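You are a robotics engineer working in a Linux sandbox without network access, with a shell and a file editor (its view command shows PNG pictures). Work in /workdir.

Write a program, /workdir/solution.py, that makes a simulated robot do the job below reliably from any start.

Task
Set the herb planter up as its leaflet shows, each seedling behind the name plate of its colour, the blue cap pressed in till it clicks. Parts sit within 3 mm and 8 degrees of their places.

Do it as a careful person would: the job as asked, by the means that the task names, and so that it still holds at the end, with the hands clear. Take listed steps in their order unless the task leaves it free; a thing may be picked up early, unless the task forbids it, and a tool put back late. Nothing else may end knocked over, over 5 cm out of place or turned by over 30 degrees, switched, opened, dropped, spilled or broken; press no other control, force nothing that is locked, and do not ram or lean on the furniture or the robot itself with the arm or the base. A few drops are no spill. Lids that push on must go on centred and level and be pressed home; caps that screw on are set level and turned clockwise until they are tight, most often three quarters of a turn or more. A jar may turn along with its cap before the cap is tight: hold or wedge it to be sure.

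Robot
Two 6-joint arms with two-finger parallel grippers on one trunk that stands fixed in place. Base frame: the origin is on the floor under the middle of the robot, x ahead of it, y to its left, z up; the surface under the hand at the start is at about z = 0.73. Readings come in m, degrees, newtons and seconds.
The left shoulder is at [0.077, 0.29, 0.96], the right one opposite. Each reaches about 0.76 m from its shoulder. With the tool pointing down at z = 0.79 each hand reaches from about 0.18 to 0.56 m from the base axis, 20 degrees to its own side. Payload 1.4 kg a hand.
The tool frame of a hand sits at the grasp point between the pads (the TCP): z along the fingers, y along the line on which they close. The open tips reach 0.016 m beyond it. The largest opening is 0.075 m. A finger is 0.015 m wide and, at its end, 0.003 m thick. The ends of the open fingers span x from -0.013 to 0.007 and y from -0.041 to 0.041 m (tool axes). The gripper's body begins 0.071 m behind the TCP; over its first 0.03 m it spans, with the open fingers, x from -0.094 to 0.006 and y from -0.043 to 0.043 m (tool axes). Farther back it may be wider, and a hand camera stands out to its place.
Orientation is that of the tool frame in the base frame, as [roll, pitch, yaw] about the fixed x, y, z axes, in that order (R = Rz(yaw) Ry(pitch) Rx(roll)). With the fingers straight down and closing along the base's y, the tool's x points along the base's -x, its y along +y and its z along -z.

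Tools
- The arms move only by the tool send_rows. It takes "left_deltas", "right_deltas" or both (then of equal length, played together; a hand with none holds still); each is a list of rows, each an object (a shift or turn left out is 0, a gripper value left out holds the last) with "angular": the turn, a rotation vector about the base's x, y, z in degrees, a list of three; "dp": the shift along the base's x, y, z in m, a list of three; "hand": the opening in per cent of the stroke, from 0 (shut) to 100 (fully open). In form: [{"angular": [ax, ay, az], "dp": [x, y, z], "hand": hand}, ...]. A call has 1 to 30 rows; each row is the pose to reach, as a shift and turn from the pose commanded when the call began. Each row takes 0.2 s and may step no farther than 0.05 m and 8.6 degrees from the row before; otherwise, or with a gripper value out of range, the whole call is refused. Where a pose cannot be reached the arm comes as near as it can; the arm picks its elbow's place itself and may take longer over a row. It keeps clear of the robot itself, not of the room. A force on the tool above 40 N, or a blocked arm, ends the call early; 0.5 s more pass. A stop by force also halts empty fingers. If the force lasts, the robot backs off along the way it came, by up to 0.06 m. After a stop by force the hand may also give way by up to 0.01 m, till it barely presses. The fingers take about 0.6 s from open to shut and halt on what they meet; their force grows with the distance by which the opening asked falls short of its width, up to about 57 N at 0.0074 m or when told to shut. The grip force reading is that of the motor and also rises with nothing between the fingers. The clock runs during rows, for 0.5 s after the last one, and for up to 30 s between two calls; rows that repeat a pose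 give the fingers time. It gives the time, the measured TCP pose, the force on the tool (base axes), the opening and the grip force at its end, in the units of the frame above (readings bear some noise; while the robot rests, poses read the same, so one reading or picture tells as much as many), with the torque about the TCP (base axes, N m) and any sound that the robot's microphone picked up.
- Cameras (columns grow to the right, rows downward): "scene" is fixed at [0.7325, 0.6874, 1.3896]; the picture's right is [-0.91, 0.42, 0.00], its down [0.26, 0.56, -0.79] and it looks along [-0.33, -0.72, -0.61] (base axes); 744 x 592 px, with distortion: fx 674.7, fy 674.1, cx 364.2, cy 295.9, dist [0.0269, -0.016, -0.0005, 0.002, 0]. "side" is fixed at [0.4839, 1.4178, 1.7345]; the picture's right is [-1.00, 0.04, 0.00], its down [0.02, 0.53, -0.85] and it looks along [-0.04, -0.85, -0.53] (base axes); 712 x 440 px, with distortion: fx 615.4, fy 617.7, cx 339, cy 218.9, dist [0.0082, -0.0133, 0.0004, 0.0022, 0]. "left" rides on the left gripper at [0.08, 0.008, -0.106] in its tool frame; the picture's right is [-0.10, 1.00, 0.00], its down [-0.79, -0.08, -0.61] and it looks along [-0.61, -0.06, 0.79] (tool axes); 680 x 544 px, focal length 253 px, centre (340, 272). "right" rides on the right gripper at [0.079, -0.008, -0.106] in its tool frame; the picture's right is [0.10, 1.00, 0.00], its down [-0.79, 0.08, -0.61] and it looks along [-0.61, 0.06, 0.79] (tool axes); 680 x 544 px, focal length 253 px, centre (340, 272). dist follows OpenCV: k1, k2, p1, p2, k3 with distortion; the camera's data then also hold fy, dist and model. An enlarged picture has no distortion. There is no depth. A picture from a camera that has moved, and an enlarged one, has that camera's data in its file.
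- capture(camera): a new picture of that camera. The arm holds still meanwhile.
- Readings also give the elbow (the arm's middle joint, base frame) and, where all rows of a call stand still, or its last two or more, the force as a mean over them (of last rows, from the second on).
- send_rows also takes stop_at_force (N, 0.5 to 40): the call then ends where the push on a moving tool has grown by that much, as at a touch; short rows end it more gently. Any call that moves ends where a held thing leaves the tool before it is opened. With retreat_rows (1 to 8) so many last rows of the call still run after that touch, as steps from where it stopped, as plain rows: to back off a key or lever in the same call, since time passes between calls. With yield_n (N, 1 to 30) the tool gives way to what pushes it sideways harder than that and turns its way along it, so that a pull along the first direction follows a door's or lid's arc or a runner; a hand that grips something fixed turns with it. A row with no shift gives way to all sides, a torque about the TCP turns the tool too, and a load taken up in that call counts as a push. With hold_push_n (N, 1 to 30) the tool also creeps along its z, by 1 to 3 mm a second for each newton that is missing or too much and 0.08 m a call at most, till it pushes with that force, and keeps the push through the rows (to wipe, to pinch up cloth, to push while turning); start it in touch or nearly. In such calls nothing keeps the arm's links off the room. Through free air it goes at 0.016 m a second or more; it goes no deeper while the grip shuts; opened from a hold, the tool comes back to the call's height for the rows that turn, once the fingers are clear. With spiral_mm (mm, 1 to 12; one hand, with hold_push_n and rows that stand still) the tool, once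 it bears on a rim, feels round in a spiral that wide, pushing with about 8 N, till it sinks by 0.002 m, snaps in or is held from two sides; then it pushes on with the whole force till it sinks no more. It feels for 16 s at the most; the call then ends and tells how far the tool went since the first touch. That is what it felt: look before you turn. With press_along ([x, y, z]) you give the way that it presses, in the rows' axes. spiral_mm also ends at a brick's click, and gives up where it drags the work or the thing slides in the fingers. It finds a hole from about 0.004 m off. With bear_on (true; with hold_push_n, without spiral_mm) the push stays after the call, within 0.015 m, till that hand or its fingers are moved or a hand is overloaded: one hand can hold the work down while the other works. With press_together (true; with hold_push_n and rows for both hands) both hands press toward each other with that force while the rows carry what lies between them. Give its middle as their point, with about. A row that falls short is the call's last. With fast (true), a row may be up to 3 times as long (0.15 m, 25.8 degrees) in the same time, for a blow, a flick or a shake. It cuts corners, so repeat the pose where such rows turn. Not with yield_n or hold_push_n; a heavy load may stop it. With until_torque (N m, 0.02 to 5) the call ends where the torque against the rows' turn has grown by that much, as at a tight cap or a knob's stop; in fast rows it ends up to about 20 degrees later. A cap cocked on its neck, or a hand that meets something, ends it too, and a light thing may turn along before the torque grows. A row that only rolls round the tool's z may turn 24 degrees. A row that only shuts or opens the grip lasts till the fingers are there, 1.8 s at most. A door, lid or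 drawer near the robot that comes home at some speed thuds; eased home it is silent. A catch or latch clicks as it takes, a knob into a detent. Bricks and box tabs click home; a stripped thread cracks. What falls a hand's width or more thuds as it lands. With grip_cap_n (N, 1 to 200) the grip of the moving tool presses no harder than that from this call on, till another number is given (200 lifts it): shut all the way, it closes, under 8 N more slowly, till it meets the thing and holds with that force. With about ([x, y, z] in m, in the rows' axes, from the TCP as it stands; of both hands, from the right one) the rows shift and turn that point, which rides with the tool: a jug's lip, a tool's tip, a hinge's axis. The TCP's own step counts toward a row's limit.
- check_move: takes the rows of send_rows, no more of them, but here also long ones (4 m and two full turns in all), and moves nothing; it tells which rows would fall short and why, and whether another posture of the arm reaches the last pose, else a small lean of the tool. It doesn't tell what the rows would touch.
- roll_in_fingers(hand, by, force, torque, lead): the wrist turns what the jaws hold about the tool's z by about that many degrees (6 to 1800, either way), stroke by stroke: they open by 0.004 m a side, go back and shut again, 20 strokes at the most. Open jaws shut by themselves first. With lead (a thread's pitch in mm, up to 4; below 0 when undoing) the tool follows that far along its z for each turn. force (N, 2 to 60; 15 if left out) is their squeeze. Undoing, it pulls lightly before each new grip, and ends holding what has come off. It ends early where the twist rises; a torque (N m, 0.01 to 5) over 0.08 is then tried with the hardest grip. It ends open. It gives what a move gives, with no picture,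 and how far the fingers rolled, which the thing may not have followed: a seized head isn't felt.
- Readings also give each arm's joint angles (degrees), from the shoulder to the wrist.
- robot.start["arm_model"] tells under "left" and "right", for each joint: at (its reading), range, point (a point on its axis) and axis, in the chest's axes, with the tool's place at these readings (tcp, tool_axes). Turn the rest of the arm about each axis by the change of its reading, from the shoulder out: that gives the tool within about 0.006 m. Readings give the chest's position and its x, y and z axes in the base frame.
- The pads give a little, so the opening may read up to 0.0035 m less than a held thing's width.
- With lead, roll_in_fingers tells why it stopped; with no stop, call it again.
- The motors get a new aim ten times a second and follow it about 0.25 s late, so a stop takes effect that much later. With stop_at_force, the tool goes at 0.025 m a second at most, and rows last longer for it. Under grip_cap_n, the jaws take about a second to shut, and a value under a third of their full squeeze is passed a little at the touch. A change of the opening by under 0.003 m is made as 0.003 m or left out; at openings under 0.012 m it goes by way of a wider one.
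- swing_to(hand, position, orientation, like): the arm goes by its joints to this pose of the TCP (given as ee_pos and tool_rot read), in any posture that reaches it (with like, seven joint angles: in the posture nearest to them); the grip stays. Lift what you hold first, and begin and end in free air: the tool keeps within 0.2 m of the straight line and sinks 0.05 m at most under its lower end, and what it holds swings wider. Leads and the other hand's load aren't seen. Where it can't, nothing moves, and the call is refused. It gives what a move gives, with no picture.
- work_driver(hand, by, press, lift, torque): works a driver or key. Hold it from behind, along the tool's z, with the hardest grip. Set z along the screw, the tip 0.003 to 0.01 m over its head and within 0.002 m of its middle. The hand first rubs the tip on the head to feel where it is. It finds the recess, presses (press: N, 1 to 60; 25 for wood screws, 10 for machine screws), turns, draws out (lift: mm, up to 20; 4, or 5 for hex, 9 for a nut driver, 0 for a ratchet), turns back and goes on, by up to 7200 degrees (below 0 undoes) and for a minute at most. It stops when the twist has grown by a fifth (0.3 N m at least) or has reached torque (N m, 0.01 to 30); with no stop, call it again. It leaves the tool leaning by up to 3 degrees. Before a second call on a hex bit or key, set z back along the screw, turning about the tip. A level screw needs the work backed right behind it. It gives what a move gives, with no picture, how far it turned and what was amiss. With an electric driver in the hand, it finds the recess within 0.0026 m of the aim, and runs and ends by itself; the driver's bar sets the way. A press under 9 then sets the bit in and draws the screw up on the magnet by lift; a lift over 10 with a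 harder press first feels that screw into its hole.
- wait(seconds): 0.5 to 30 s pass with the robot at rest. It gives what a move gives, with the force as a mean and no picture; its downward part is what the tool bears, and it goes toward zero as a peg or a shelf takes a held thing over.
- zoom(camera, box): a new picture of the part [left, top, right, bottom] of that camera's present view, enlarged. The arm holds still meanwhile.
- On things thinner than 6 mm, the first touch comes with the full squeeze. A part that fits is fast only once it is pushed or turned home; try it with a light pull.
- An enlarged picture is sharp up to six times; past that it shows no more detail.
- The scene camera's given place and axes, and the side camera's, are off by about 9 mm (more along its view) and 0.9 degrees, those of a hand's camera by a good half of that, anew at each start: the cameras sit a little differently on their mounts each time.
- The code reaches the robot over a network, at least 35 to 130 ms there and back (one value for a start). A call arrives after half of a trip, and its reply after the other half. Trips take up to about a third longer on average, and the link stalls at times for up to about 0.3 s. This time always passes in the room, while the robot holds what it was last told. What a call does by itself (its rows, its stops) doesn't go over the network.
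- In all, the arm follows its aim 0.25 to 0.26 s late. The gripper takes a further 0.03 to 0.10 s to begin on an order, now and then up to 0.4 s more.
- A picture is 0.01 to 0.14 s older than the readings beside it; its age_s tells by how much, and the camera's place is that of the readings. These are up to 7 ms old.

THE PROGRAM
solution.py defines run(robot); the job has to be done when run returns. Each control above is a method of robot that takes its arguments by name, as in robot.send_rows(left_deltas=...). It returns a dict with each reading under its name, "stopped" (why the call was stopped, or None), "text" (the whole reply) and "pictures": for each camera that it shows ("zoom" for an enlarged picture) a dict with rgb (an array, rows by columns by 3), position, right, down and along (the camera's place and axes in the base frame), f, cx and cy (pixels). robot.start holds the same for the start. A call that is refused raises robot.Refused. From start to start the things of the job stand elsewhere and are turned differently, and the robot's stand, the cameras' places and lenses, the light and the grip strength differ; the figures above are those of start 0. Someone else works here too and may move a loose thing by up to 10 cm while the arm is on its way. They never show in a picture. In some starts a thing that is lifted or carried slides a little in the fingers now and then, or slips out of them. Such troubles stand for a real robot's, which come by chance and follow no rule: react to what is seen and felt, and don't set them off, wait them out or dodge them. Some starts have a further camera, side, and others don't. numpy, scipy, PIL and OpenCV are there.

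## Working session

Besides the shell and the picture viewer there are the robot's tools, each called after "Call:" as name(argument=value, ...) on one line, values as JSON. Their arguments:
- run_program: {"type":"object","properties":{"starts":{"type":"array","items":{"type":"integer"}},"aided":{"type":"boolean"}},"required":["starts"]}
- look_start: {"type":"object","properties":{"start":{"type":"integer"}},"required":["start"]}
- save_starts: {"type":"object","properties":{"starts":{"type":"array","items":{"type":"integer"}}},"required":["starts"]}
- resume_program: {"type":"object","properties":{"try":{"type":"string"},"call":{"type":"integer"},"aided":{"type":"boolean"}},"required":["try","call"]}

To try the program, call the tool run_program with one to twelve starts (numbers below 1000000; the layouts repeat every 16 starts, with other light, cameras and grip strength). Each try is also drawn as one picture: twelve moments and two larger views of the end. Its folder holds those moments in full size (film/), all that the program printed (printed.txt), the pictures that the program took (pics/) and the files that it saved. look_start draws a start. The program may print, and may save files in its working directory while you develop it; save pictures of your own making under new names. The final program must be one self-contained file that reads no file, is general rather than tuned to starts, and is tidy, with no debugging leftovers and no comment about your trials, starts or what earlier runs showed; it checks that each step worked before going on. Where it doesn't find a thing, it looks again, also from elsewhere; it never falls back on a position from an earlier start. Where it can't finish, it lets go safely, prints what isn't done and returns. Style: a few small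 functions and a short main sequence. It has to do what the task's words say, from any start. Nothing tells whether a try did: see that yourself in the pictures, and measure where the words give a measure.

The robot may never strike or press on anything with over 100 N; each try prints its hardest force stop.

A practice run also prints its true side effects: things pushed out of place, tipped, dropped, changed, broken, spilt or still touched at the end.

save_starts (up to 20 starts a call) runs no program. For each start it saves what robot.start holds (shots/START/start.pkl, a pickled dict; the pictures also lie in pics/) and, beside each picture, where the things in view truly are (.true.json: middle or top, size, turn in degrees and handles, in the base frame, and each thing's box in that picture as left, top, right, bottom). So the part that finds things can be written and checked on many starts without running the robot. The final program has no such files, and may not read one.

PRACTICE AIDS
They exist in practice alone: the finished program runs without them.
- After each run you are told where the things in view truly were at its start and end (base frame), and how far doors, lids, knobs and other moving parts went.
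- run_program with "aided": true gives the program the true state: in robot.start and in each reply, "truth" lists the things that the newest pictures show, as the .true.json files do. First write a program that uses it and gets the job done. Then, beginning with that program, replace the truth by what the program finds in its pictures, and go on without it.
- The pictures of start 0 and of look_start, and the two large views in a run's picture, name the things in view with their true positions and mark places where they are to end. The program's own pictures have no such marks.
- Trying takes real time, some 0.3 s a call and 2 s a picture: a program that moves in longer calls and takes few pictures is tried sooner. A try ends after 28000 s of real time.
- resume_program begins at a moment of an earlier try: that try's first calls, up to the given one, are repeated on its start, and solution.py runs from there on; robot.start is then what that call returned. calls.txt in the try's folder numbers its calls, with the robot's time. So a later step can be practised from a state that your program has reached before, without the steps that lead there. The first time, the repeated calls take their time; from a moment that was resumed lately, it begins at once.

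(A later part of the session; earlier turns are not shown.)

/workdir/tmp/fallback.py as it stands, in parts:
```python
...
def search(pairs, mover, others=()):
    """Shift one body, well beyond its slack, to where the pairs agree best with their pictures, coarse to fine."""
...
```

View /workdir/tmp/v.png

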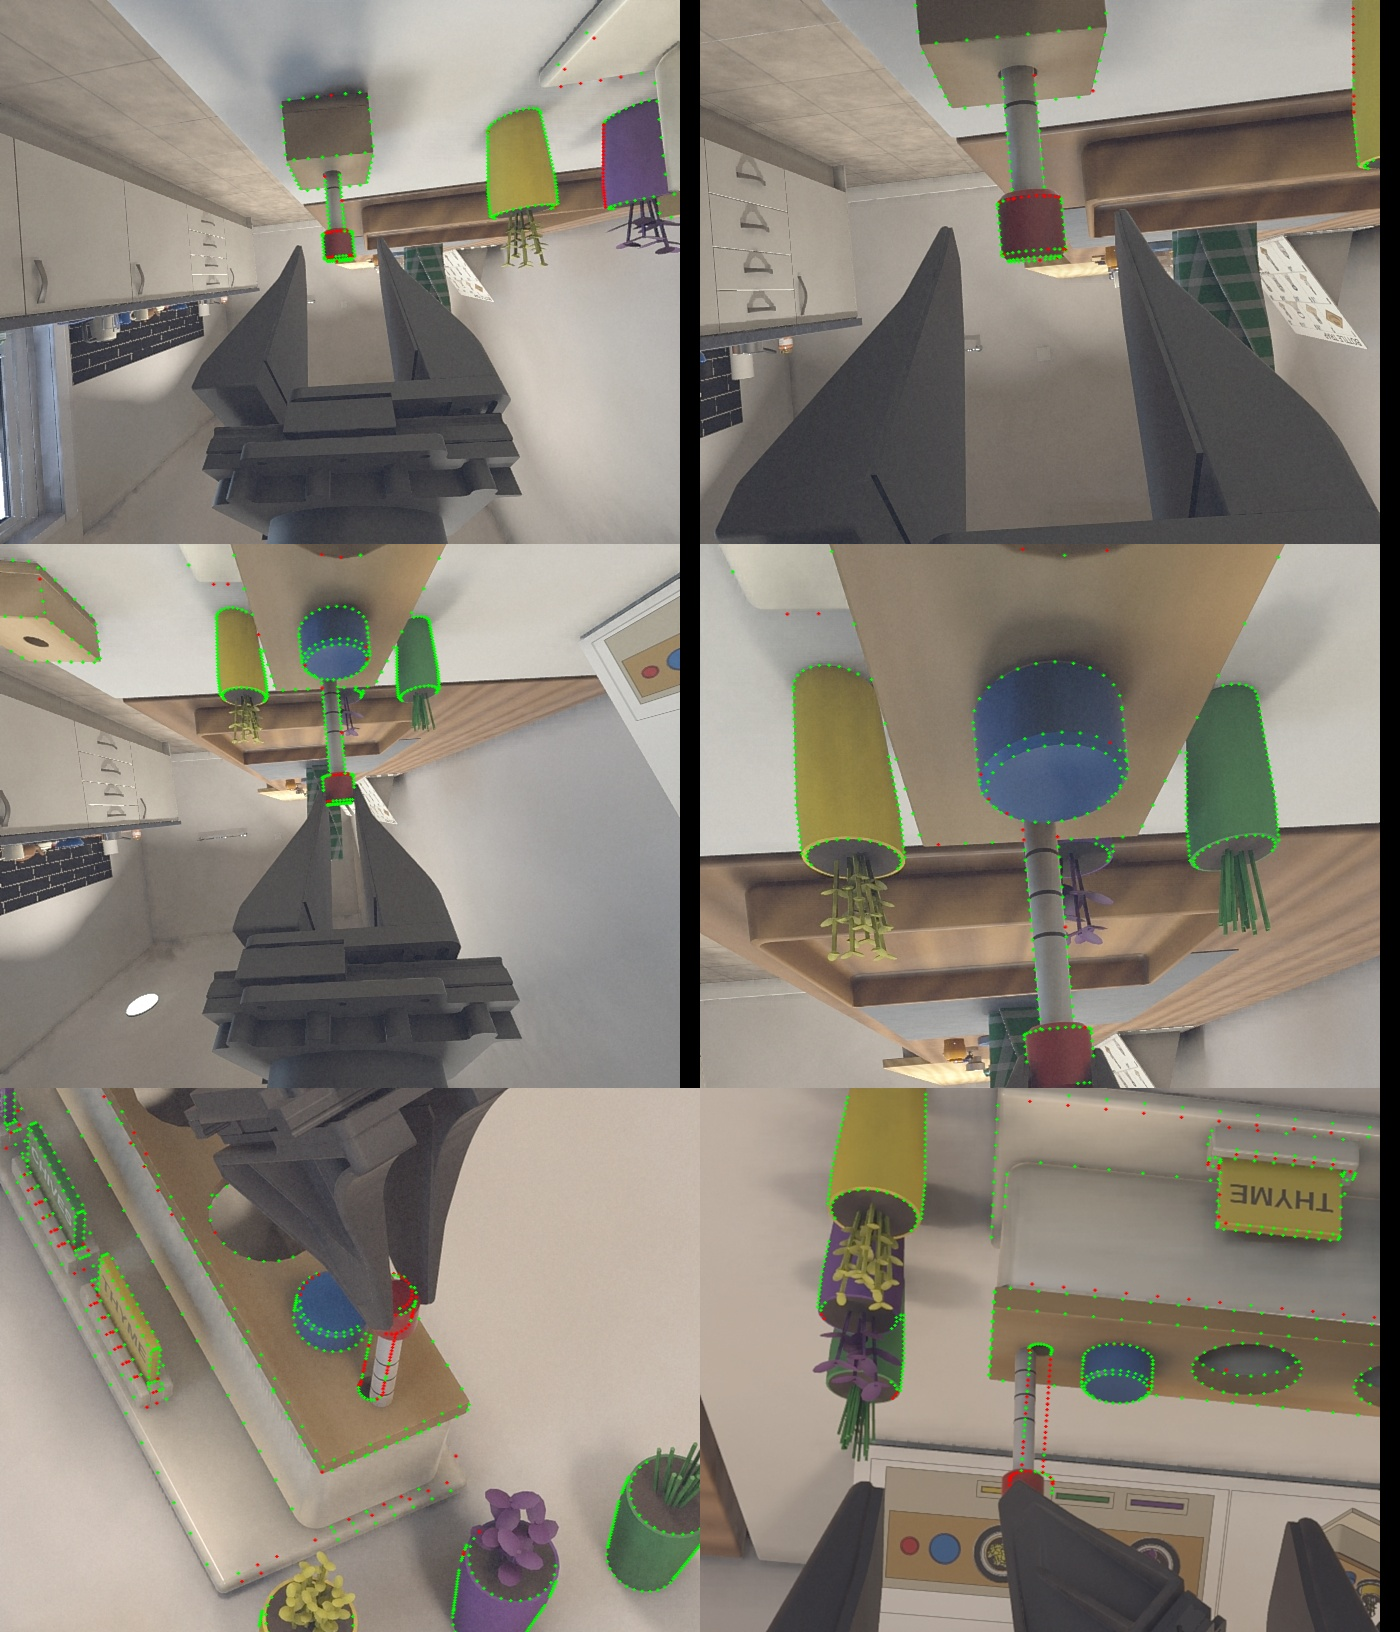

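```bash
cd /workdir; cat dev/p2_fit.py
```

```text
from p1_shapes import *
from devlog import log  #dbg
# ---------------------------------------------------------------- fitting shapes to pictures


class Body:
    """A thing, hand or camera: a pose on the table or on a parent body, and how far a fit may shift it."""

    def __init__(self, T, shape=None, parent=None, slack=0, name="", colour=None):
        self.T, self.shape, self.parent, self.name, self.colour = T, shape, parent, name, colour
        self.slack = np.zeros(6) + slack

    def chain(self):
        return [self] + (self.parent.chain() if self.parent else [])

    @property
    def world(self):
        return self.parent.world @ self.T if self.parent else self.T

    @property
    def held(self):
        return any(isinstance(b.shape, Hand) for b in self.chain())

    def attach(self, parent):
        self.T, self.parent = inv(parent.world) @ self.world if parent else self.world, parent


class View:
    """A picture without distortion, the camera that took it, and the bodies that may hide things in it."""

    def __init__(self, picture, camera=None, hiders=(), white=None):
        self.rgb, self.f = picture["rgb"], picture["f"]
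        self.centre = np.array([picture["cx"], picture["cy"]]) - .5
        if "dist" in picture:
            K = np.array([[self.f, 0, self.centre[0]], [0, self.f, self.centre[1]], [0, 0, 1]])
            lens = K.copy()
            lens[1, 1] = picture["fy"]
            self.rgb = cv2.undistort(self.rgb, lens, np.array(picture["dist"]), None, K)
        self.size = np.array(self.rgb.shape[1::-1])
        self.soft = cv2.GaussianBlur(self.rgb.astype(np.float32), (0, 0), .8) + 25
        self.camera, self.hiders = camera or Body(camera_pose(picture)), list(hiders)
        self.white, self.pyramid = table_colour(self.rgb) if white is None else white, []

    def maps(self, level):
        """Evidence for edges in eight directions and for each colour, halved in size `level` times."""
        if not self.pyramid:
            self.pyramid.append(np.array(edge_maps(np.log(self.soft)) + colour_maps(self.rgb / self.white)))
        while len(self.pyramid) <= level:
            self.pyramid.append(np.array([cv2.pyrDown(m) for m in self.pyramid[-1]]))
        self.pyramid[level][:, [0, -1]] = self.pyramid[level][:, :, [0, -1]] = 0
        return self.pyramid[level]

    def evidence(self, Q, kinds, level):
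        """What the maps of these kinds hold where the camera sees the points Q."""
        maps, uv = self.maps(level), self.pixels(Q)
        u, v = np.moveaxis(np.clip(uv / 2 ** level + .5, 0, np.array(maps.shape[:0:-1]) - 1).astype(int), -1, 0)
        return np.minimum(maps[kinds, v, u] * np.where(kinds < 8, 1.4 ** level, 1), 1)

    def pixels(self, Q):
        return Q[..., :2] / np.maximum(Q[..., 2:], 1) * self.f + self.centre

    def project(self, P):
        return self.pixels(put(inv(self.camera.world), P))

    def inside(self, uv, border=4):
        return (uv > border).all(-1) & (uv < self.size - 1 - border).all(-1)


HUES = {"purple": (268, 30, .17), "green": (135, 40, .15), "yellow": (50, 10, .33), "blue": (218, 16, .22),
        "red": (357, 16, .28), "wood": (31, 10, .2), "cream": (50, 30, .035)}
COLOURS = [*HUES, "black"]


def table_colour(rgb):
    pixels = rgb[::4, ::4].reshape(-1, 3)
    return np.median(pixels[pixels.min(1) >= np.percentile(pixels.min(1), 85)], 0).astype(np.float32)


def colour_maps(balanced):
    hue, sat, value = cv2.split(cv2.cvtColor(cv2.GaussianBlur(balanced, (0, 0), .8), cv2.COLOR_RGB2HSV))
    maps = [np.clip(3 - 2.5 * np.abs((hue - h + 180) % 360 - 180) / width, 0, 1) * np.clip(2.5 * sat / s - 2, 0, 1)
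            for h, width, s in HUES.values()]
    maps[-1] *= np.clip((.24 - sat) * 15, 0, 1)
    return maps + [np.clip((.46 - value) * 8, 0, 1) * np.clip((.42 - sat) * 8, 0, 1)]


def edge_maps(log):
    gx, gy = cv2.Sobel(log, -1, 1, 0) / 8, cv2.Sobel(log, -1, 0, 1) / 8
    xx, xy, yy = (cv2.GaussianBlur(cv2.transform(m, np.ones((1, 3))), (0, 0), .7) for m in (gx * gx, gx * gy, gy * gy))
    strength, direction = np.sqrt(xx + yy), np.arctan2(2 * xy, xx - yy)
    strongest = cv2.dilate(strength, np.ones((5, 5))) + 1e-6
    crest = np.clip((strength - .008) * 40, 0, 1) * np.clip(3 * strength / strongest - 1.5, 0, 1)
    return [crest * np.clip(2.2 * np.cos(direction - k * np.pi / 4) - 1, 0, 1) for k in range(8)]


def camera_pose(picture):
    axes = np.array([picture["right"], picture["down"], picture["along"]]).T
    return pose(1000 * np.array(picture["position"]), Rotation.from_matrix(axes).as_matrix())


def hidden(P, eye, shape, margin):
    """Which points the shape hides from the eye, all in the shape's frame."""
    length = norm(eye - P)
    ray = (eye - P) / length[:, None] + 1e-9
    cuts = np.stack([(shape.lo - 2 - P) / ray, (shape.hi + 2 - P) / ray])
    t, end = np.maximum(cuts.min(0).max(1), 1.), np.minimum(cuts.max(0).min(1), length - 5)
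    result, live = np.zeros(len(P), bool), np.flatnonzero(t < end)
    while len(live):
        steps = t[live, None] + np.arange(12) * 1.3
        d = shape.dist(P[live, None] + steps[..., None] * ray[live, None])
        result[live] = ((d < np.minimum(margin, .4 * steps - 1.5).clip(-.25)) & (steps < end[live, None])).any(1)
        t[live] = steps[:, -1] + np.maximum(1.3, .7 * d[:, -1])
        live = live[~result[live] & (t[live] < end[live])]
    return result


def in_sight(view, body, P, others):
    """Which of the body's points show in the view; without others, just which of them face the camera."""
    eye, W = view.camera.world[:3, 3], put(body.world, P)
    if others is None:
        return ~hidden(P, put(inv(body.world), eye), body.shape, -.25)
    seen = view.inside(view.project(W)) & (put(inv(view.camera.world), W)[:, 2] > 20)
    for other in [body] + [b for b in [*view.hiders, *others] if b is not body]:
        back = inv(other.world)
        if seen.any():
            seen[seen] = ~hidden(put(back, W[seen]), put(back, eye), other.shape, -.25 if other is body else 1.2)
    return seen


def edge_samples(view, body):
    """The body's edge points in the camera frame, their pixels and the edges' normals in the picture."""
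    T = inv(view.camera.world) @ body.world
    E = body.shape.edges(inv(T)[:3, 3])
    Q = put(T, E[:, :3])
    uv = view.pixels(Q)
    along = view.pixels(Q + E[:, 3:] @ T[:3, :3].T) - uv
    return E[:, :3], Q, uv, along[:, ::-1] * (1, -1) / (norm(along)[:, None] + 1e-9)


def find_edges(view, uv, normal, reach):
    """The offset of the likeliest edge along each normal, and how clear it is."""
    s = np.arange(-reach - 1, reach + 1.01, .5)
    profile = 0
    for k in (-2.4, -1.2, 0, 1.2, 2.4):
        at = (uv[:, None] + s[:, None] * normal[:, None] + k * normal[:, None, ::-1] * (1, -1)).astype(np.float32)
        profile += cv2.remap(view.soft, at[..., 0], at[..., 1], cv2.INTER_CUBIC, borderMode=cv2.BORDER_REPLICATE)
    g, s = norm((profile[:, 2:] - profile[:, :-2]) / profile.mean(1, keepdims=True)), s[2:-2]
    a, b, c = g[:, :-2], g[:, 1:-1], g[:, 2:]
    merit = ((b >= a) & (b > c)) * np.sqrt(np.minimum(b, .25)) * np.exp(-(s / reach) ** 2)
    best = np.arange(len(uv)), merit.argmax(1)
    a, b, c = a[best], b[best], c[best]
    offset = s[best[1]] + .25 * np.clip((a - c) / np.minimum(a - 2 * b + c, -1e-9), -1, 1)
    return offset, np.clip((b - .015) / .05, 0, 1) * (merit[best] > 0)


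def pixel_slopes(view, body, Q, normal, free):
    """How each edge sample moves along its normal as the free bodies shift and turn."""
    pull = view.f / Q[:, 2:] * np.c_[normal, -(normal * Q[:, :2]).sum(1) / Q[:, 2]]
    J = np.zeros((len(Q), len(free), 6))
    for k, b in enumerate(free):
        sign = (b in body.chain()) - (b in view.camera.chain())
        if sign:
            T = inv(b.world) @ view.camera.world
            local = pull @ T[:3, :3].T
            J[:, k] = sign * np.c_[local, np.radians(np.cross(put(T, Q), local))]
    return J.reshape(len(Q), -1)


@contextmanager
def keeping(pairs, *kept):
    """Of the bodies that these (view, body) pairs hang on, all but the kept ones go back to where they were."""
    poses = {b: b.T for view, body in pairs for b in view.camera.chain() + body.chain() if b not in kept}
    yield
    for b, T in poses.items():
        b.T = T


def fit(pairs, others=(), reaches=(8, 5, 3, 2, 2), kept=None, anchors=None):
    """Shift every body that has slack until the edges of the (view, body) pairs lie on those of the pictures.

    If some are named as kept, the rest go back to where they were. Slack counts from a body's anchor, if it has one.
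    """
    free = list({id(b): b for v, body in pairs for b in v.camera.chain() + body.chain() if b.slack.any()}.values())
    origin, seen = [(anchors or {}).get(b, b.T) for b in free], {}
    stiffness = np.maximum(np.ravel([b.slack for b in free]), 1e-4) ** -2.
    for round_, reach in enumerate(reaches):
        rows = {}
        for k, (view, body) in enumerate(pairs):
            P, Q, uv, normal = edge_samples(view, body)
            if round_ in (0, len(reaches) - 2):
                seen[k] = in_sight(view, body, P, others)
            if seen[k].any():
                Q, uv, normal = Q[seen[k]], uv[seen[k]], normal[seen[k]]
                rows[k] = (pixel_slopes(view, body, Q, normal, free), *find_edges(view, uv, normal, reach))
        if not rows or not free:
            break
        J, offset, clear = (np.concatenate(column) for column in zip(*rows.values()))
        x, dx = np.ravel([untwist(inv(T) @ b.T) for T, b in zip(origin, free)]), np.zeros(J.shape[1])
        for sharpness in (2, 2.4, 2.8, 3.2, 3.6):
            w = clear / (1 + ((offset - J @ dx) * sharpness / reach) ** 2) ** 2 / max(1, reach / 3) ** 2
            dx = np.linalg.solve(J.T @ (J * w[:, None]) + np.diag(stiffness), J.T @ (w * offset) - stiffness * x)
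        for b, step in zip(free, dx.reshape(-1, 6)):
            b.T = b.T @ twist(step)
    for b, T in zip(free, origin):
        b.T = b.T if kept is None or b in kept else T


def agreement(views, body, others):
    """How well the body's edges lie on those of the pictures: about 1 if it is there, under 0.4 if not, NaN unseen."""
    hits = []
    for view in views:
        P, Q, uv, normal = edge_samples(view, body)
        seen = in_sight(view, body, P, others)
        if seen.any():
            near = np.clip(.45 * view.f / Q[seen, 2], 1.2, 2.6)
            offset, clear = find_edges(view, uv[seen], normal[seen], 2 + int(near.mean() > 1.6))
            hits += list((np.abs(offset) < near) * clear)
    return sum(hits) / (len(hits) + 2) / (.6 if body.shape is TROUGH else .9) if len(hits) > 7 else np.nan


def certainty(views, body, others):
    """How surely the thing is there, going by its edges and its colour in the two views that show it best."""
    scores = []
    for view in views:
        P = body.shape.painted[in_sight(view, body, body.shape.painted, others)]
        if len(P) > max(3, len(body.shape.painted) / 12):
            paint = view.evidence(put(inv(view.camera.world) @ body.world, P), 8 + COLOURS.index(body.colour), 0)
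            scores.append(agreement([view], body, others) * min(1, .25 + 1.3 * paint.mean() ** .5))
    scores = sorted(score for score in scores if score >= 0)
    return np.mean(scores[-2:]) - .1 * (len(scores) < min(2, len(views))) if scores else np.nan


def marks(view, body, others, most):
    """Points of the body that show, in the camera frame, with the kind of evidence that each should meet."""
    P, Q, _, normal = edge_samples(view, body)
    kinds = np.round(np.arctan2(normal[:, 1], normal[:, 0]) * 8 / np.pi).astype(int) % 8
    found = [(Q, kinds, in_sight(view, body, P, others))]
    if body.colour:
        P = body.shape.painted
        found.append((put(inv(view.camera.world) @ body.world, P), np.full(len(P), 8 + COLOURS.index(body.colour)),
                      in_sight(view, body, P, others)))
    picks = [np.flatnonzero(seen) for _, _, seen in found]
    picks = [k[np.linspace(0, len(k) - 1, min(len(k), n)).astype(int)] for k, n in zip(picks, (most, most // 2))]
    return (np.concatenate([column[i][k] for column, k in zip(found, picks)]) for i in (0, 1))


def twists(X):
    T = np.tile(np.eye(4), (len(X), 1, 1))
    T[:, :3, :3], T[:, :3, 3] = Rotation.from_rotvec(X[:, 3:], degrees=True).as_matrix(), X[:, :3]
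    return T


def shifted(view, mover, Q, changes):
    """The camera-frame points Q after each of these changes to the mover."""
    A = inv(view.camera.world) @ mover.world
    T = (A @ (np.linalg.inv(changes) if mover in view.camera.chain() else changes) @ inv(A)).astype(np.float32)
    return Q.astype(np.float32) @ T[:, :3, :3].transpose(0, 2, 1) + T[:, None, :3, 3]


def search(pairs, mover, others=()):
    """Shift one body, well beyond its slack, to where the pairs agree best with their pictures, coarse to fine."""
    found = [(view, *marks(view, body, others, 400 // len(pairs) + 20)) for view, body in pairs]
    found = [entry for entry in found if len(entry[1])]
    if not found:
        return
    probes = twists(np.vstack([np.zeros(6), np.diag(mover.slack) / 10]))
    moves = np.hstack([view.pixels(shifted(view, mover, Q, probes)).reshape(7, -1) for view, Q, _ in found])
    metric = 100 * (moves[1:] - moves[0]) @ (moves[1:] - moves[0]).T / moves.shape[1]
    top = int(np.clip(np.log2(np.sqrt(np.trace(metric))) - .5, 1, 4))
    random = np.random.default_rng(0)
    X = random.normal(size=(2000, 6)) * random.uniform(.3, 1.8, (2000, 1)) * (mover.slack > 0)
    for level in [*np.repeat(range(top, 0, -1), 2), 0, 0]:
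        changes = twists(X * mover.slack)
        score = np.hstack([view.evidence(shifted(view, mover, Q, changes), kinds, level) for view, Q, kinds in found])
        X = X[np.argsort(.002 * (X ** 2).sum(1) - score.mean(1))[:30]]
        steps = random.multivariate_normal(np.zeros(6), np.linalg.inv(metric * 3 / 4 ** level + 2 * np.eye(6)), 600)
        X = np.vstack([X, np.tile(X, (20, 1)) + steps * (mover.slack > 0)])
    mover.T = mover.T @ twist(X[0] * mover.slack)


def best_of(tries):
    return max(tries, key=lambda entry: entry[0])[1]


def showing(views, body, others, count=3):
    """The body's mean agreement in the views that show it best; 0 where none shows it."""
    scores = sorted(score for score in (agreement([view], body, others) for view in views) if score >= 0)
    return np.mean(scores[-count:] or 0)


def refind(views, body, mover, slack, others):
    """Search for a better pose of the body by shifting the mover, and keep it if it is clearly better."""
    pairs, kept, tries = [(view, body) for view in views], mover.slack, []
    for wide in (False, True):
        mover.slack = slack if wide else kept
        if wide:
            search(pairs, mover, others)
        fit(pairs, others, (4, 3, 2), [mover])
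        tries.append((np.nan_to_num(agreement(views, body, others)) - .08 * wide, mover.T))
    log("refind", body.name, tries[0][0], tries[1][0] + .08, untwist(inv(tries[0][1]) @ tries[1][1]))  #dbg
    mover.T, mover.slack = best_of(tries), kept


def realign(views, trough, others):
    """A fit of the trough can be off by a wall's thickness along its length, so try it from both sides too."""
    pairs, tries = [(view, b) for view in views for b in others if trough in b.chain()], []
    for shift in (0, -4, 4):
        with keeping(pairs):
            trough.T = start = trough.T @ pose((shift, 0, 0))
            fit(pairs, others, (3, 2))
            tries.append((showing(views, trough, others, len(views)) - .02 * bool(shift), start))
    log("realign", np.array([100 * t[0] for t in tries]).round(), quiet=tries[0][0] > max(t[0] for t in tries[1:]) + .04)  #dbg
    trough.T = best_of(tries)
```

```bash
cd /workdir; grep -H "spiral" runs/0[3-6]*/log.txt | cut -c6-210; python3 - <<'EOF'
import glob,re,numpy as np,collections
rows=collections.defaultdict(list)
for f in sorted(glob.glob('/workdir/runs/0[5-6]*/log.txt')):
    part=None; last=None
    for l in open(f):
        m=re.search(r'--- call \d+ (.*)',l)
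        if m: part=m[1]
        if '] hover ' in l: last=l
        elif last and re.search(r'\] (press|slid down|lower)',l):
            b=re.findall(r'\[([^\]]*)\]',last); a=np.array(b[2].split(),float)[2:]; a=a[a>=0]
            k=re.sub(r' \d|basil |chives |thyme ','',part or '')
            rows[k].append((a.max() if len(a) else -1,f.split('/')[3],b[2])); last=None
for k,v in rows.items():
    v.sort(); print(k,len(v),[(x[1],x[2]) for x in v if x[0]<75][:8])
EOF
```

```text
030_start147/log.txt:[80 818s] press 6 {'spiral_mm': 4} [ 2.2  3.   0.9  3.6 -3.2 -0. ] [-0.9, 0.2, 1.6] the right tool went since the first touch: [0.0045, 0.0031, -0.0511] | stopped in row 6 (right hand)
033_start157/log.txt:[51 661s] press 6 {'spiral_mm': 4} [ 1.2 -6.4  5.4 -0.8  1.1 -0. ] [3.0, 2.7, 9.9] right hand out of reach, approached as far as the arm can: row 6 (row 6: the arm can't take that pose
033_start157/log.txt:[56 725s] press 6 {'spiral_mm': 4} [ 0.4 -6.6  5.  -1.4 -0.   0. ] [-3.4, -2.1, 7.8] right hand out of reach, approached as far as the arm can: row 6 (row 6: the arm can't take that po
033_start157/log.txt:[59 784s] press 6 {'spiral_mm': 4} [ 0.2 -4.1  6.  -0.9  0.6 -0. ] [-2.9, -1.7, 6.9] right hand out of reach, approached as far as the arm can: row 6 (row 6: joint 4 at its end (1 is a
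033_start157/log.txt:[66 897s] press 6 {'spiral_mm': 4} [ 0.4 -3.4  5.4 -1.2  0.7 -0. ] [-3.8, -1.2, 7.9] right hand out of reach, approached as far as the arm can: row 6 (row 6: the arm can't take that po
033_start157/log.txt:[68 919s] press 6 {'spiral_mm': 4} [ 0.  -0.2  0.2 -0.3 -0.3  0. ] [5.5, 4.0, 3.8] the right tool went since the first touch: [0.0015, 0.0014, -0.0066] | heard: snap | stopped in row 6
045_start197/log.txt:[78 1020s] press 6 {'spiral_mm': 4} [16.3  5.  49.1  2.1 -8.2 -0. ] [3.3, 2.0, 6.8] the right tool went since the first touch: [-0.0004, -0.0001, -0.0012]
052_start221/log.txt:[45 861s] press 6 {'spiral_mm': 4} [-0.   0.9  1.  -0.5 -0.3  0.4] [3.2, 3.0, 10.9] the right tool went since the first touch: [-0.0003, -0.0001, -0.0013]
052_start223/log.txt:[47 812s] press 6 {'spiral_mm': 4} [-0.9 -0.   0.5 -0.3 -0.1  0. ] [0.3, 0.2, 1.7] the right tool went since the first touch: [0.0, -0.0004, -0.0008] | heard: snap | stopped in row 6 (
054_start248/log.txt:[44 533s] press 6 {'spiral_mm': 4} [ 0.6 -0.4 -0.7 -0.1  0.9 -0. ] [-6.0, -1.9, 6.8] the right tool went since the first touch: [0.0001, -0.0005, 0.0]
067_start302/log.txt:[43 772s] press None 6 {'spiral_mm': 4} [12.3 -6.3 44.9 -7.2 -6.4 -0. ] [-7.3, 2.8, 12.3] the left tool went since the first touch: [0.0006, 0.0008, -0.0023]
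067_start303/log.txt:[57 1095s] press None 6 {'spiral_mm': 4} [-1.1  0.3  2.1 -0.8  4.2 -0.1] [8.0, 5.4, 7.5] the right tool went since the first touch: [0.001, -0.0002, -0.0007]
lid 107 []
cap 46 []
dipstick 47 [('067_start302', ' 96. 105.  36.  29.')]
cup 134 [('065_start285', '99. 92. 57. 70. 63.'), ('054_start252', '89. 77. 74. 68.')]
seedling 133 [('054_start243', '106.  98.  21.  22.')]
plate 159 [('054_start252', '100. 104.  63.  62.'), ('067_start300', ' 87. 100.  nan  66.'), ('054_start252', ' 94. 106.  62.  68.'), ('054_start253', '101.  96.  68.  51.'), ('067_start297', '97. 98. 66. 69.'), ('054_start252', '101. 104.  74.  58.')]
```

```bash
cd /workdir; grep -v moving runs/067_start303/log.txt | sed -n '/call .* lid/,/call .* dipstick/p' | cut -c1-190 | head -90
```

```text
[20 408s] --- call 169 lid
[20 493s] noose for cup 3 [-68.9 -49.4  -0. ] 4.44 [0, 0]
[20 493s] lid right final width 58 depth 7 [ 16.4 429.4 -67.7 129.9 -15.5 -12.7] [ 23.9 563.9 -32.7 128.9  -9.7  -7.7]
[20 515s] route 5 3 3.86 1035.63
[21 522s] pick 2 1.05 [ 1.2 -2.4 45.4 -0.9 -0.2 -0.3] [ 0.   5.8 -2.   1.4  0.8 -0.6]
[22 528s] pick 2 1.01 [ 0.9  0.7 -0.6  0.2  0.1  0.2] [-0.1  6.1 -2.5  1.4  0.7 -0.5]
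[22 534s] held 56.90 1.08 [-0.2 -0.9  0.   0.  -0.1  0.1]
[22 556s] refind cup 3 0.74 0.57 [-0.8 -0.4  0.   0.   0.   0. ]
[23 556s] hover [ 0.7 -4.4 14.6  0.2 -0.8  0.2] 0.74 [ 97. 104. 108. 106.] [-0.2 -0.9  0.  -0.  -0.1  0. ]
[23 568s] refind cup 3 0.92 0.90 [-0.   0.1  0.   0.   0.  -0. ]
[24 568s] hover [-1.8  1.9  1.3 -0.1  0.1  0.2] 0.90 [ 96. 104. 109. 104.] [-0.3 -0.8  0.2  0.1 -0.2 -0.1]
[24 579s] refind lid 0.59 0.72 [ 1.7  0.5  0.5  0.1 -0.1 -0.1]
[25 579s] hover [ 1.1 -0.8 -5.8 -0.3 -0.1 -0.1] 0.96 [ 42.  40. 109. 107.] [ 1.5 -0.3  0.6  0.1 -0.3 -0.2]
[25 579s] TROUBLE the lid sits askew in the fingers
[26 604s] turn lid 2.35
[26 604s] --- call 215 lid
[26 610s] route 4 2 2.38 1039.20
[26 632s] refind lid 0.38 0.99 [-1.7 -0.4 -0.5 -0.2  0.  -0.1]
[27 636s] hover [-0.4  0.3 15.1  0.3 -0.8  0.2] 1.14 [ 97. 100. 108. 109.] [-0.4 -0.6  0.4  0.1 -0.3 -0.2]
[28 647s] hover [ 0.4  0.2 -0.7 -0.2  0.1 -0. ] 1.16 [ 97. 102. 108. 110.] [-0.4 -0.6  0.5  0.1 -0.4 -0.1]
[28 651s] lowering [ 0.4  0.4  1.4  0.1 -0.  -0. ]
[28 651s] lower 0.00 [ 0.4  0.4  1.4  0.1 -0.  -0. ]
[29 661s] placed [106. 102. 110. 110.] [ 0.1  1.1 -0.   0.   0.  -0.1]
[29 662s] turn lid 0.52
[29 662s] --- call 237 lid
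[29 720s] noose for cup 3 [-64.8 -47.8   0. ] 4.41 [0, 0]
[29 721s] lid right final width 58 depth 7 [ 15.7 415.4 -12.6 154.7 -47.8 -58.4] [ 24.1 559.8 -32.4 128.1 -10.3  -7.2]
[29 721s] route 2 0 3.75 859.48
[30 748s] pick 2 1.05 [-2.   1.6 48.6  0.3  0.2  0.3] [ 0.3  4.8 -1.9  1.4  1.2 -0.3]
[31 755s] pick 2 1.05 [ 1.5  0.6  2.  -0.3 -0.5 -0. ] [ 0.3  4.6 -1.6  1.2  1.2 -0.3]
[32 760s] pick 2 1.03 [-0.  -0.2  0.2 -0.2  0.1 -0.1] [ 0.3  4.7 -1.8  1.2  1.2 -0.4]
[32 765s] held 56.90 1.04 [-0.1  0.1  0.1  0.1 -0.   0.3]
[33 785s] hover [ 2.3  0.  13.6  0.2 -0.6  0. ] 0.96 [ 95.  99. 109. 106.] [-0.1  0.3  0.3  0.2 -0.1  0. ]
[33 797s] refind cup 3 0.89 0.89 [-0.  0. -0.  0.  0. -0.]
[34 797s] hover [-0.9  0.1  2.4  0.2  0.2 -0.2] 0.88 [ 99. 104. 108. 104.] [-0.3  0.3  0.5  0.2 -0.2 -0. ]
[34 808s] refind cup 3 0.84 0.85 [-0.1  0.1  0.   0.  -0.   0. ]
[35 809s] noose [2.7 1.5 2.8] [-2.6  0.6  1.5 -0.1  0.7  0.1] [-0.4  0.3  0.6  0.2 -0.2  0.1]
[35 821s] refind cup 3 0.86 0.84 [ 0.2 -0.1  0.   0.  -0.  -0. ]
[36 821s] pulled [ 5.4  0.8  1.  -0.1  0.3  0.4] [-0.8  0.2  1.3  0.2 -0.3 -0. ]
[36 825s] centred [ 0.5 -1.   6.6 -0.2  0.   0.6]
[36 833s] refind lid 0.80 0.74 [ 0.6 -0.1 -0.9 -0.1  0.1  0.2]
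[37 833s] drawn [708.9  32.5 730. ]
[37 834s] turn lid 1.40
[37 834s] --- call 288 lid
[37 839s] route 7 5 1.89 883.43
[38 863s] hover [ 0.3  0.6 19.1  0.4 -1.  -0.9] 1.15 [ 95.  99. 108. 109.] [-0.9  0.2  1.6  0.2 -0.5  0. ]
[39 878s] hover [-0.1  1.1  1.8  0.2  0.4 -0.2] 1.20 [ 95. 102. 108. 109.] [-0.9  0.2  1.6  0.2 -0.5  0. ]
[39 880s] lowering [-0.5  0.1  1.   0.1  0.3  0.3]
[39 880s] lower 0.00 [-0.5  0.1  1.   0.1  0.3  0.3]
[40 888s] placed [104. 103. 109. 109.] [ 0.5 -0.1 -0.   0.   0.   0.1]
[40 889s] turn lid 0.53
[40 889s] --- call 311 lid
[40 890s] lid right final width 58 depth 7 [ 29.4 471.2  21.8 172.9  -9.5 -54.9] [ 31.3 461.2  21.8 168.9  -3.6 -13.1]
[40 890s] route 3 1 1.77 863.68
[41 898s] pick 2 0.98 [-1.6  0.9 49.8  1.2  0.1  0. ] [ 0.1  2.3 -3.   1.   1.2 -0.2]
[42 905s] pick 2 0.99 [ 1.1 -2.2  0.9 -1.  -0.2 -0.2] [ 0.2  2.8 -2.8  1.   1.4 -0.2]
[43 910s] pick 2 0.98 [ 0.4  0.2  0.5 -0.2 -0.1 -0.2] [ 0.2  2.8 -2.8  1.   1.5 -0.2]
[43 917s] held 57.10 1.01 [ 0.1 -0.3 -0.   0.3  0.1 -0. ]
[44 932s] hover [ 2.6 -2.  19.9  0.1 -0.4 -0.1] 1.11 [ 99.  97. 103. 106.] [ 0.3 -0.3 -0.1  0.4  0.1 -0.1]
[45 943s] hover [-1.5  1.3  1.2 -0.2  0.3 -0.1] 1.18 [105. 104. 100. 107.] [ 0.3 -0.3 -0.1  0.3  0.1 -0.1]
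[45 956s] realign [104. 105.  89.]
[45 957s] refind lid 0.60 0.60 [ 0.  0.  0.  0. -0. -0.]
[46 957s] hover [ 3.2 -0.3 -0.3  0.2  0.1  0.2] 1.03 [103. 105.  99. 105.] [ 0.3 -0.3 -0.1  0.3  0.2 -0.1]
[46 969s] realign [ 91. 103.  97.]
[47 970s] hover [ 5.9 -0.4 -0.8 -0.  -0.3 -0.2] 0.99 [103. 105. 103. 105.] [ 0.4 -0.3 -0.2  0.4  0.1 -0.1]
[47 983s] refind trough 0.95 1.22 [ 8.2  0.  -0.   0.  -0.  -0. ]
[48 984s] hover [-8.   0.2  0.8  0.1  0.2 -0.2] 1.24 [102. 104. 100. 106.] [ 0.3 -0.3 -0.1  0.4  0.1 -0.1]
[48 989s] press None 4 {} [-10.4   0.1   3.    0.    0.8  -0.2] [-3.9, -1.6, 2.7] 
[48 989s] lower 0.00 [ 7.1  7.1  2.4  0.6 -0.6 -0.2]
[48 998s] refind lid 0.30 0.46 [-0.5  0.   3.6  0.1  1.4 -0.4]
[49 998s] placed [46. 51. 48. 45.] [-0.7  0.1  3.3 -0.1  1.6 -0.3]
[49 998s] TROUBLE the lid does not show clearly where it was put
[49 1012s] refind lid 0.59 1.02 [-9.6 -0.2  0.9 -0.3 -0.1 -0. ]
[50 1013s] turn lid 0.30
[50 1013s] --- call 381 lid
[50 1014s] lid right final width 58 depth 7 [ 32.6 498.3  24.2 167.4  -3.1 -11.8] [ 32.5 492.8  20.8 168.9  -2.6 -12. ]
[51 1022s] pick 2 1.02 [-1.5 -0.4 45.7  0.4 -0.5  0.1] [-0.1  2.2 -3.9  1.1  0.7 -0.5]
[52 1029s] pick 2 1.05 [ 2.8 -0.7  0.3 -0.4 -0.5 -0.3] [-0.3  2.9 -3.   1.4  0.8 -0.6]
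[53 1033s] pick 2 1.02 [-1.9 -0.7 -1.5 -0.1  0.6  0. ] [-0.2  2.8 -3.3  1.5  0.8 -0.7]
[54 1038s] pick 2 1.04 [-0.8 -0.8 -3.  -0.3 -0.2  0. ] [-0.2  3.1 -3.5  1.6  0.8 -0.7]
[54 1041s] held 57.10 0.57 [-0.2 -0.1 -0.2 -0.3 -0.9 -0.2]
[54 1050s] refind lid 0.99 1.01 [-0.1  0.   0.  -0.   0.1 -0. ]
[55 1053s] hover [-0.6 -0.3 20.2  0.4 -0.4 -0.6] 1.16 [102.  97. 103. 106.] [-1.7  0.  -0.8 -0.3 -0.2 -0.1]
[55 1060s] realign [ 96. 107.  89.]
[56 1061s] hover [ 4.1  0.2  1.   0.  -0.1  0. ] 1.02 [ 98. 100. 101. 107.] [-1.7 -0.  -0.8 -0.3 -0.3 -0.1]
[57 1070s] hover [ 1.1 -0.2 -1.5 -0.2 -0.2 -0.2] 1.03 [101.  98. 102. 107.] [-1.7 -0.  -0.7 -0.4 -0.3 -0.1]
[57 1073s] press None 4 {} [-1.5 -0.1  3.7 -0.1  0.5 -0.1] [-1.7, -1.4, 3.7] 
[57 1095s] press None 6 {'spiral_mm': 4} [-1.1  0.3  2.1 -0.8  4.2 -0.1] [8.0, 5.4, 7.5] the right tool went since the first touch: [0.001, -0.0002, -0.0007]
[57 1097s] lowering [-0.9  1.3  1.3  0.7 -0.   0. ]
[57 1097s] lower 0.00 [-0.9  1.3  1.3  0.7 -0.   0. ]
```

```bash
cd /workdir; python3 - <<'EOF'
import glob,re,numpy as np
for f in sorted(glob.glob('/workdir/runs/0[5-6]*/log.txt')):
    part=None; out=[]
    for l in open(f):
        m=re.search(r'--- call \d+ (.*)',l)
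        if m: part=m[1]
        m=re.search(r'^\[(\d+).*realign \[(.*)\]',l)
        if m:
            a=np.array(m[2].split(),float)
            out.append(f"{m[1]}{part[-5:].strip()}{'*' if a.argmax() else ''}{a.astype(int).tolist()}")
        m=re.search(r'^\[(\d+).*refind trough (\S+) (\S+) \[ *(\S+)',l)
        if m and float(m[3])-.08>float(m[2]): out.append(f'{m[1]}REFIND{m[4]}')
    if out: print(f.split('/')[3],*out)
EOF
```

```text
051_start207 16lid[105, 102, 96]
052_start198 24lid[102, 99, 88]
052_start199 21plate[88, 83, 86] 30lid[96, 94, 94]
052_start213 16plate[91, 80, 87] 22plate*[110, 115, 97] 23plate*[96, 87, 105]
052_start221 21plate[90, 87, 83] 25lid[114, 109, 110] 36lid[94, 89, 93] 40lid*[100, 97, 106] 42lid*[82, 89, 91] 43lid*[90, 98, 73] 49lid*[108, 114, 92] 51lid*[101, 105, 95] 52lid[102, 94, 101] 57lid*[81, 70, 116]
052_start223 20plate[96, 94, 93]
053_start213 15plate[113, 100, 110] 17plate[94, 85, 91] 25plate[104, 91, 100]
054_start240 6plate[88, 85, 78] 7plate[93, 87, 92] 13plate[91, 89, 85] 18plate[104, 101, 98]
054_start243 23plate[98, 91, 95]
054_start248 7plate[94, 86, 91] 21plate[91, 89, 91] 22plate*[85, 92, 77]
054_start250 25plate[96, 92, 92] 30lid[90, 78, 88]
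054_start252 29lid[92, 91, 87]
054_start253 6plate[71, 71, 67] 21plate[89, 86, 79] 25lid[100, 88, 100] 26lid[111, 103, 109]
058_start261 20plate*[109, 115, 97] 21plate*[97, 81, 102]
059_start261 18plate[97, 90, 93]
059_start263 27lid*[12, 14, 8]
059_start269 39lid*[87, 75, 100] 46lid[106, 103, 102] 52lid[110, 88, 107]
059_start271 24plate[92, 91, 91]
065_start273 13plate[106, 102, 93]
065_start275 28lid[107, 99, 105]
065_start277 20plate[103, 101, 83]
065_start278 13plate[97, 92, 94] 18plate[103, 102, 97] 19plate[95, 92, 85] 23lid[102, 101, 89] 24lid[102, 102, 96] 25lid*[72, 94, 91] 25REFIND7.4
065_start279 17plate*[78, 90, 67] 18plate*[70, 61, 78]
065_start285 21plate[93, 90, 85] 24lid[116, 110, 112] 25lid[113, 111, 111]
066_start285 22lid[115, 110, 111]
066_start288 11plate[104, 98, 101]
066_start290 10plate[101, 99, 91] 28lid[113, 104, 111]
066_start291 25lid[101, 94, 101] 35lid*[108, 112, 89]
066_start292 18plate[103, 95, 99]
066_start293 13plate*[112, 113, 100] 14plate*[100, 82, 111] 20plate[105, 95, 102]
066_start294 26lid[103, 97, 101]
067_start295 5plate*[72, 73, 57] 6plate*[66, 55, 76] 16plate[77, 76, 68] 31plate*[88, 82, 89] 32plate*[91, 99, 79]
067_start296 5plate[93, 76, 90]
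067_start299 5plate[101, 92, 98] 21plate*[79, 83, 75] 22plate*[72, 67, 77]
067_start300 13plate[105, 100, 104]
067_start301 18plate[96, 88, 92]
067_start302 13plate[101, 95, 100]
067_start303 6plate[98, 94, 82] 18plate[97, 95, 73] 45lid*[104, 105, 89] 46lid*[91, 103, 97] 47REFIND8.2 55lid*[96, 107, 89] 62lid*[102, 79, 110] 64lid*[85, 97, 80] 65lid*[83, 94, 101] 66lid*[87, 79, 97]
```

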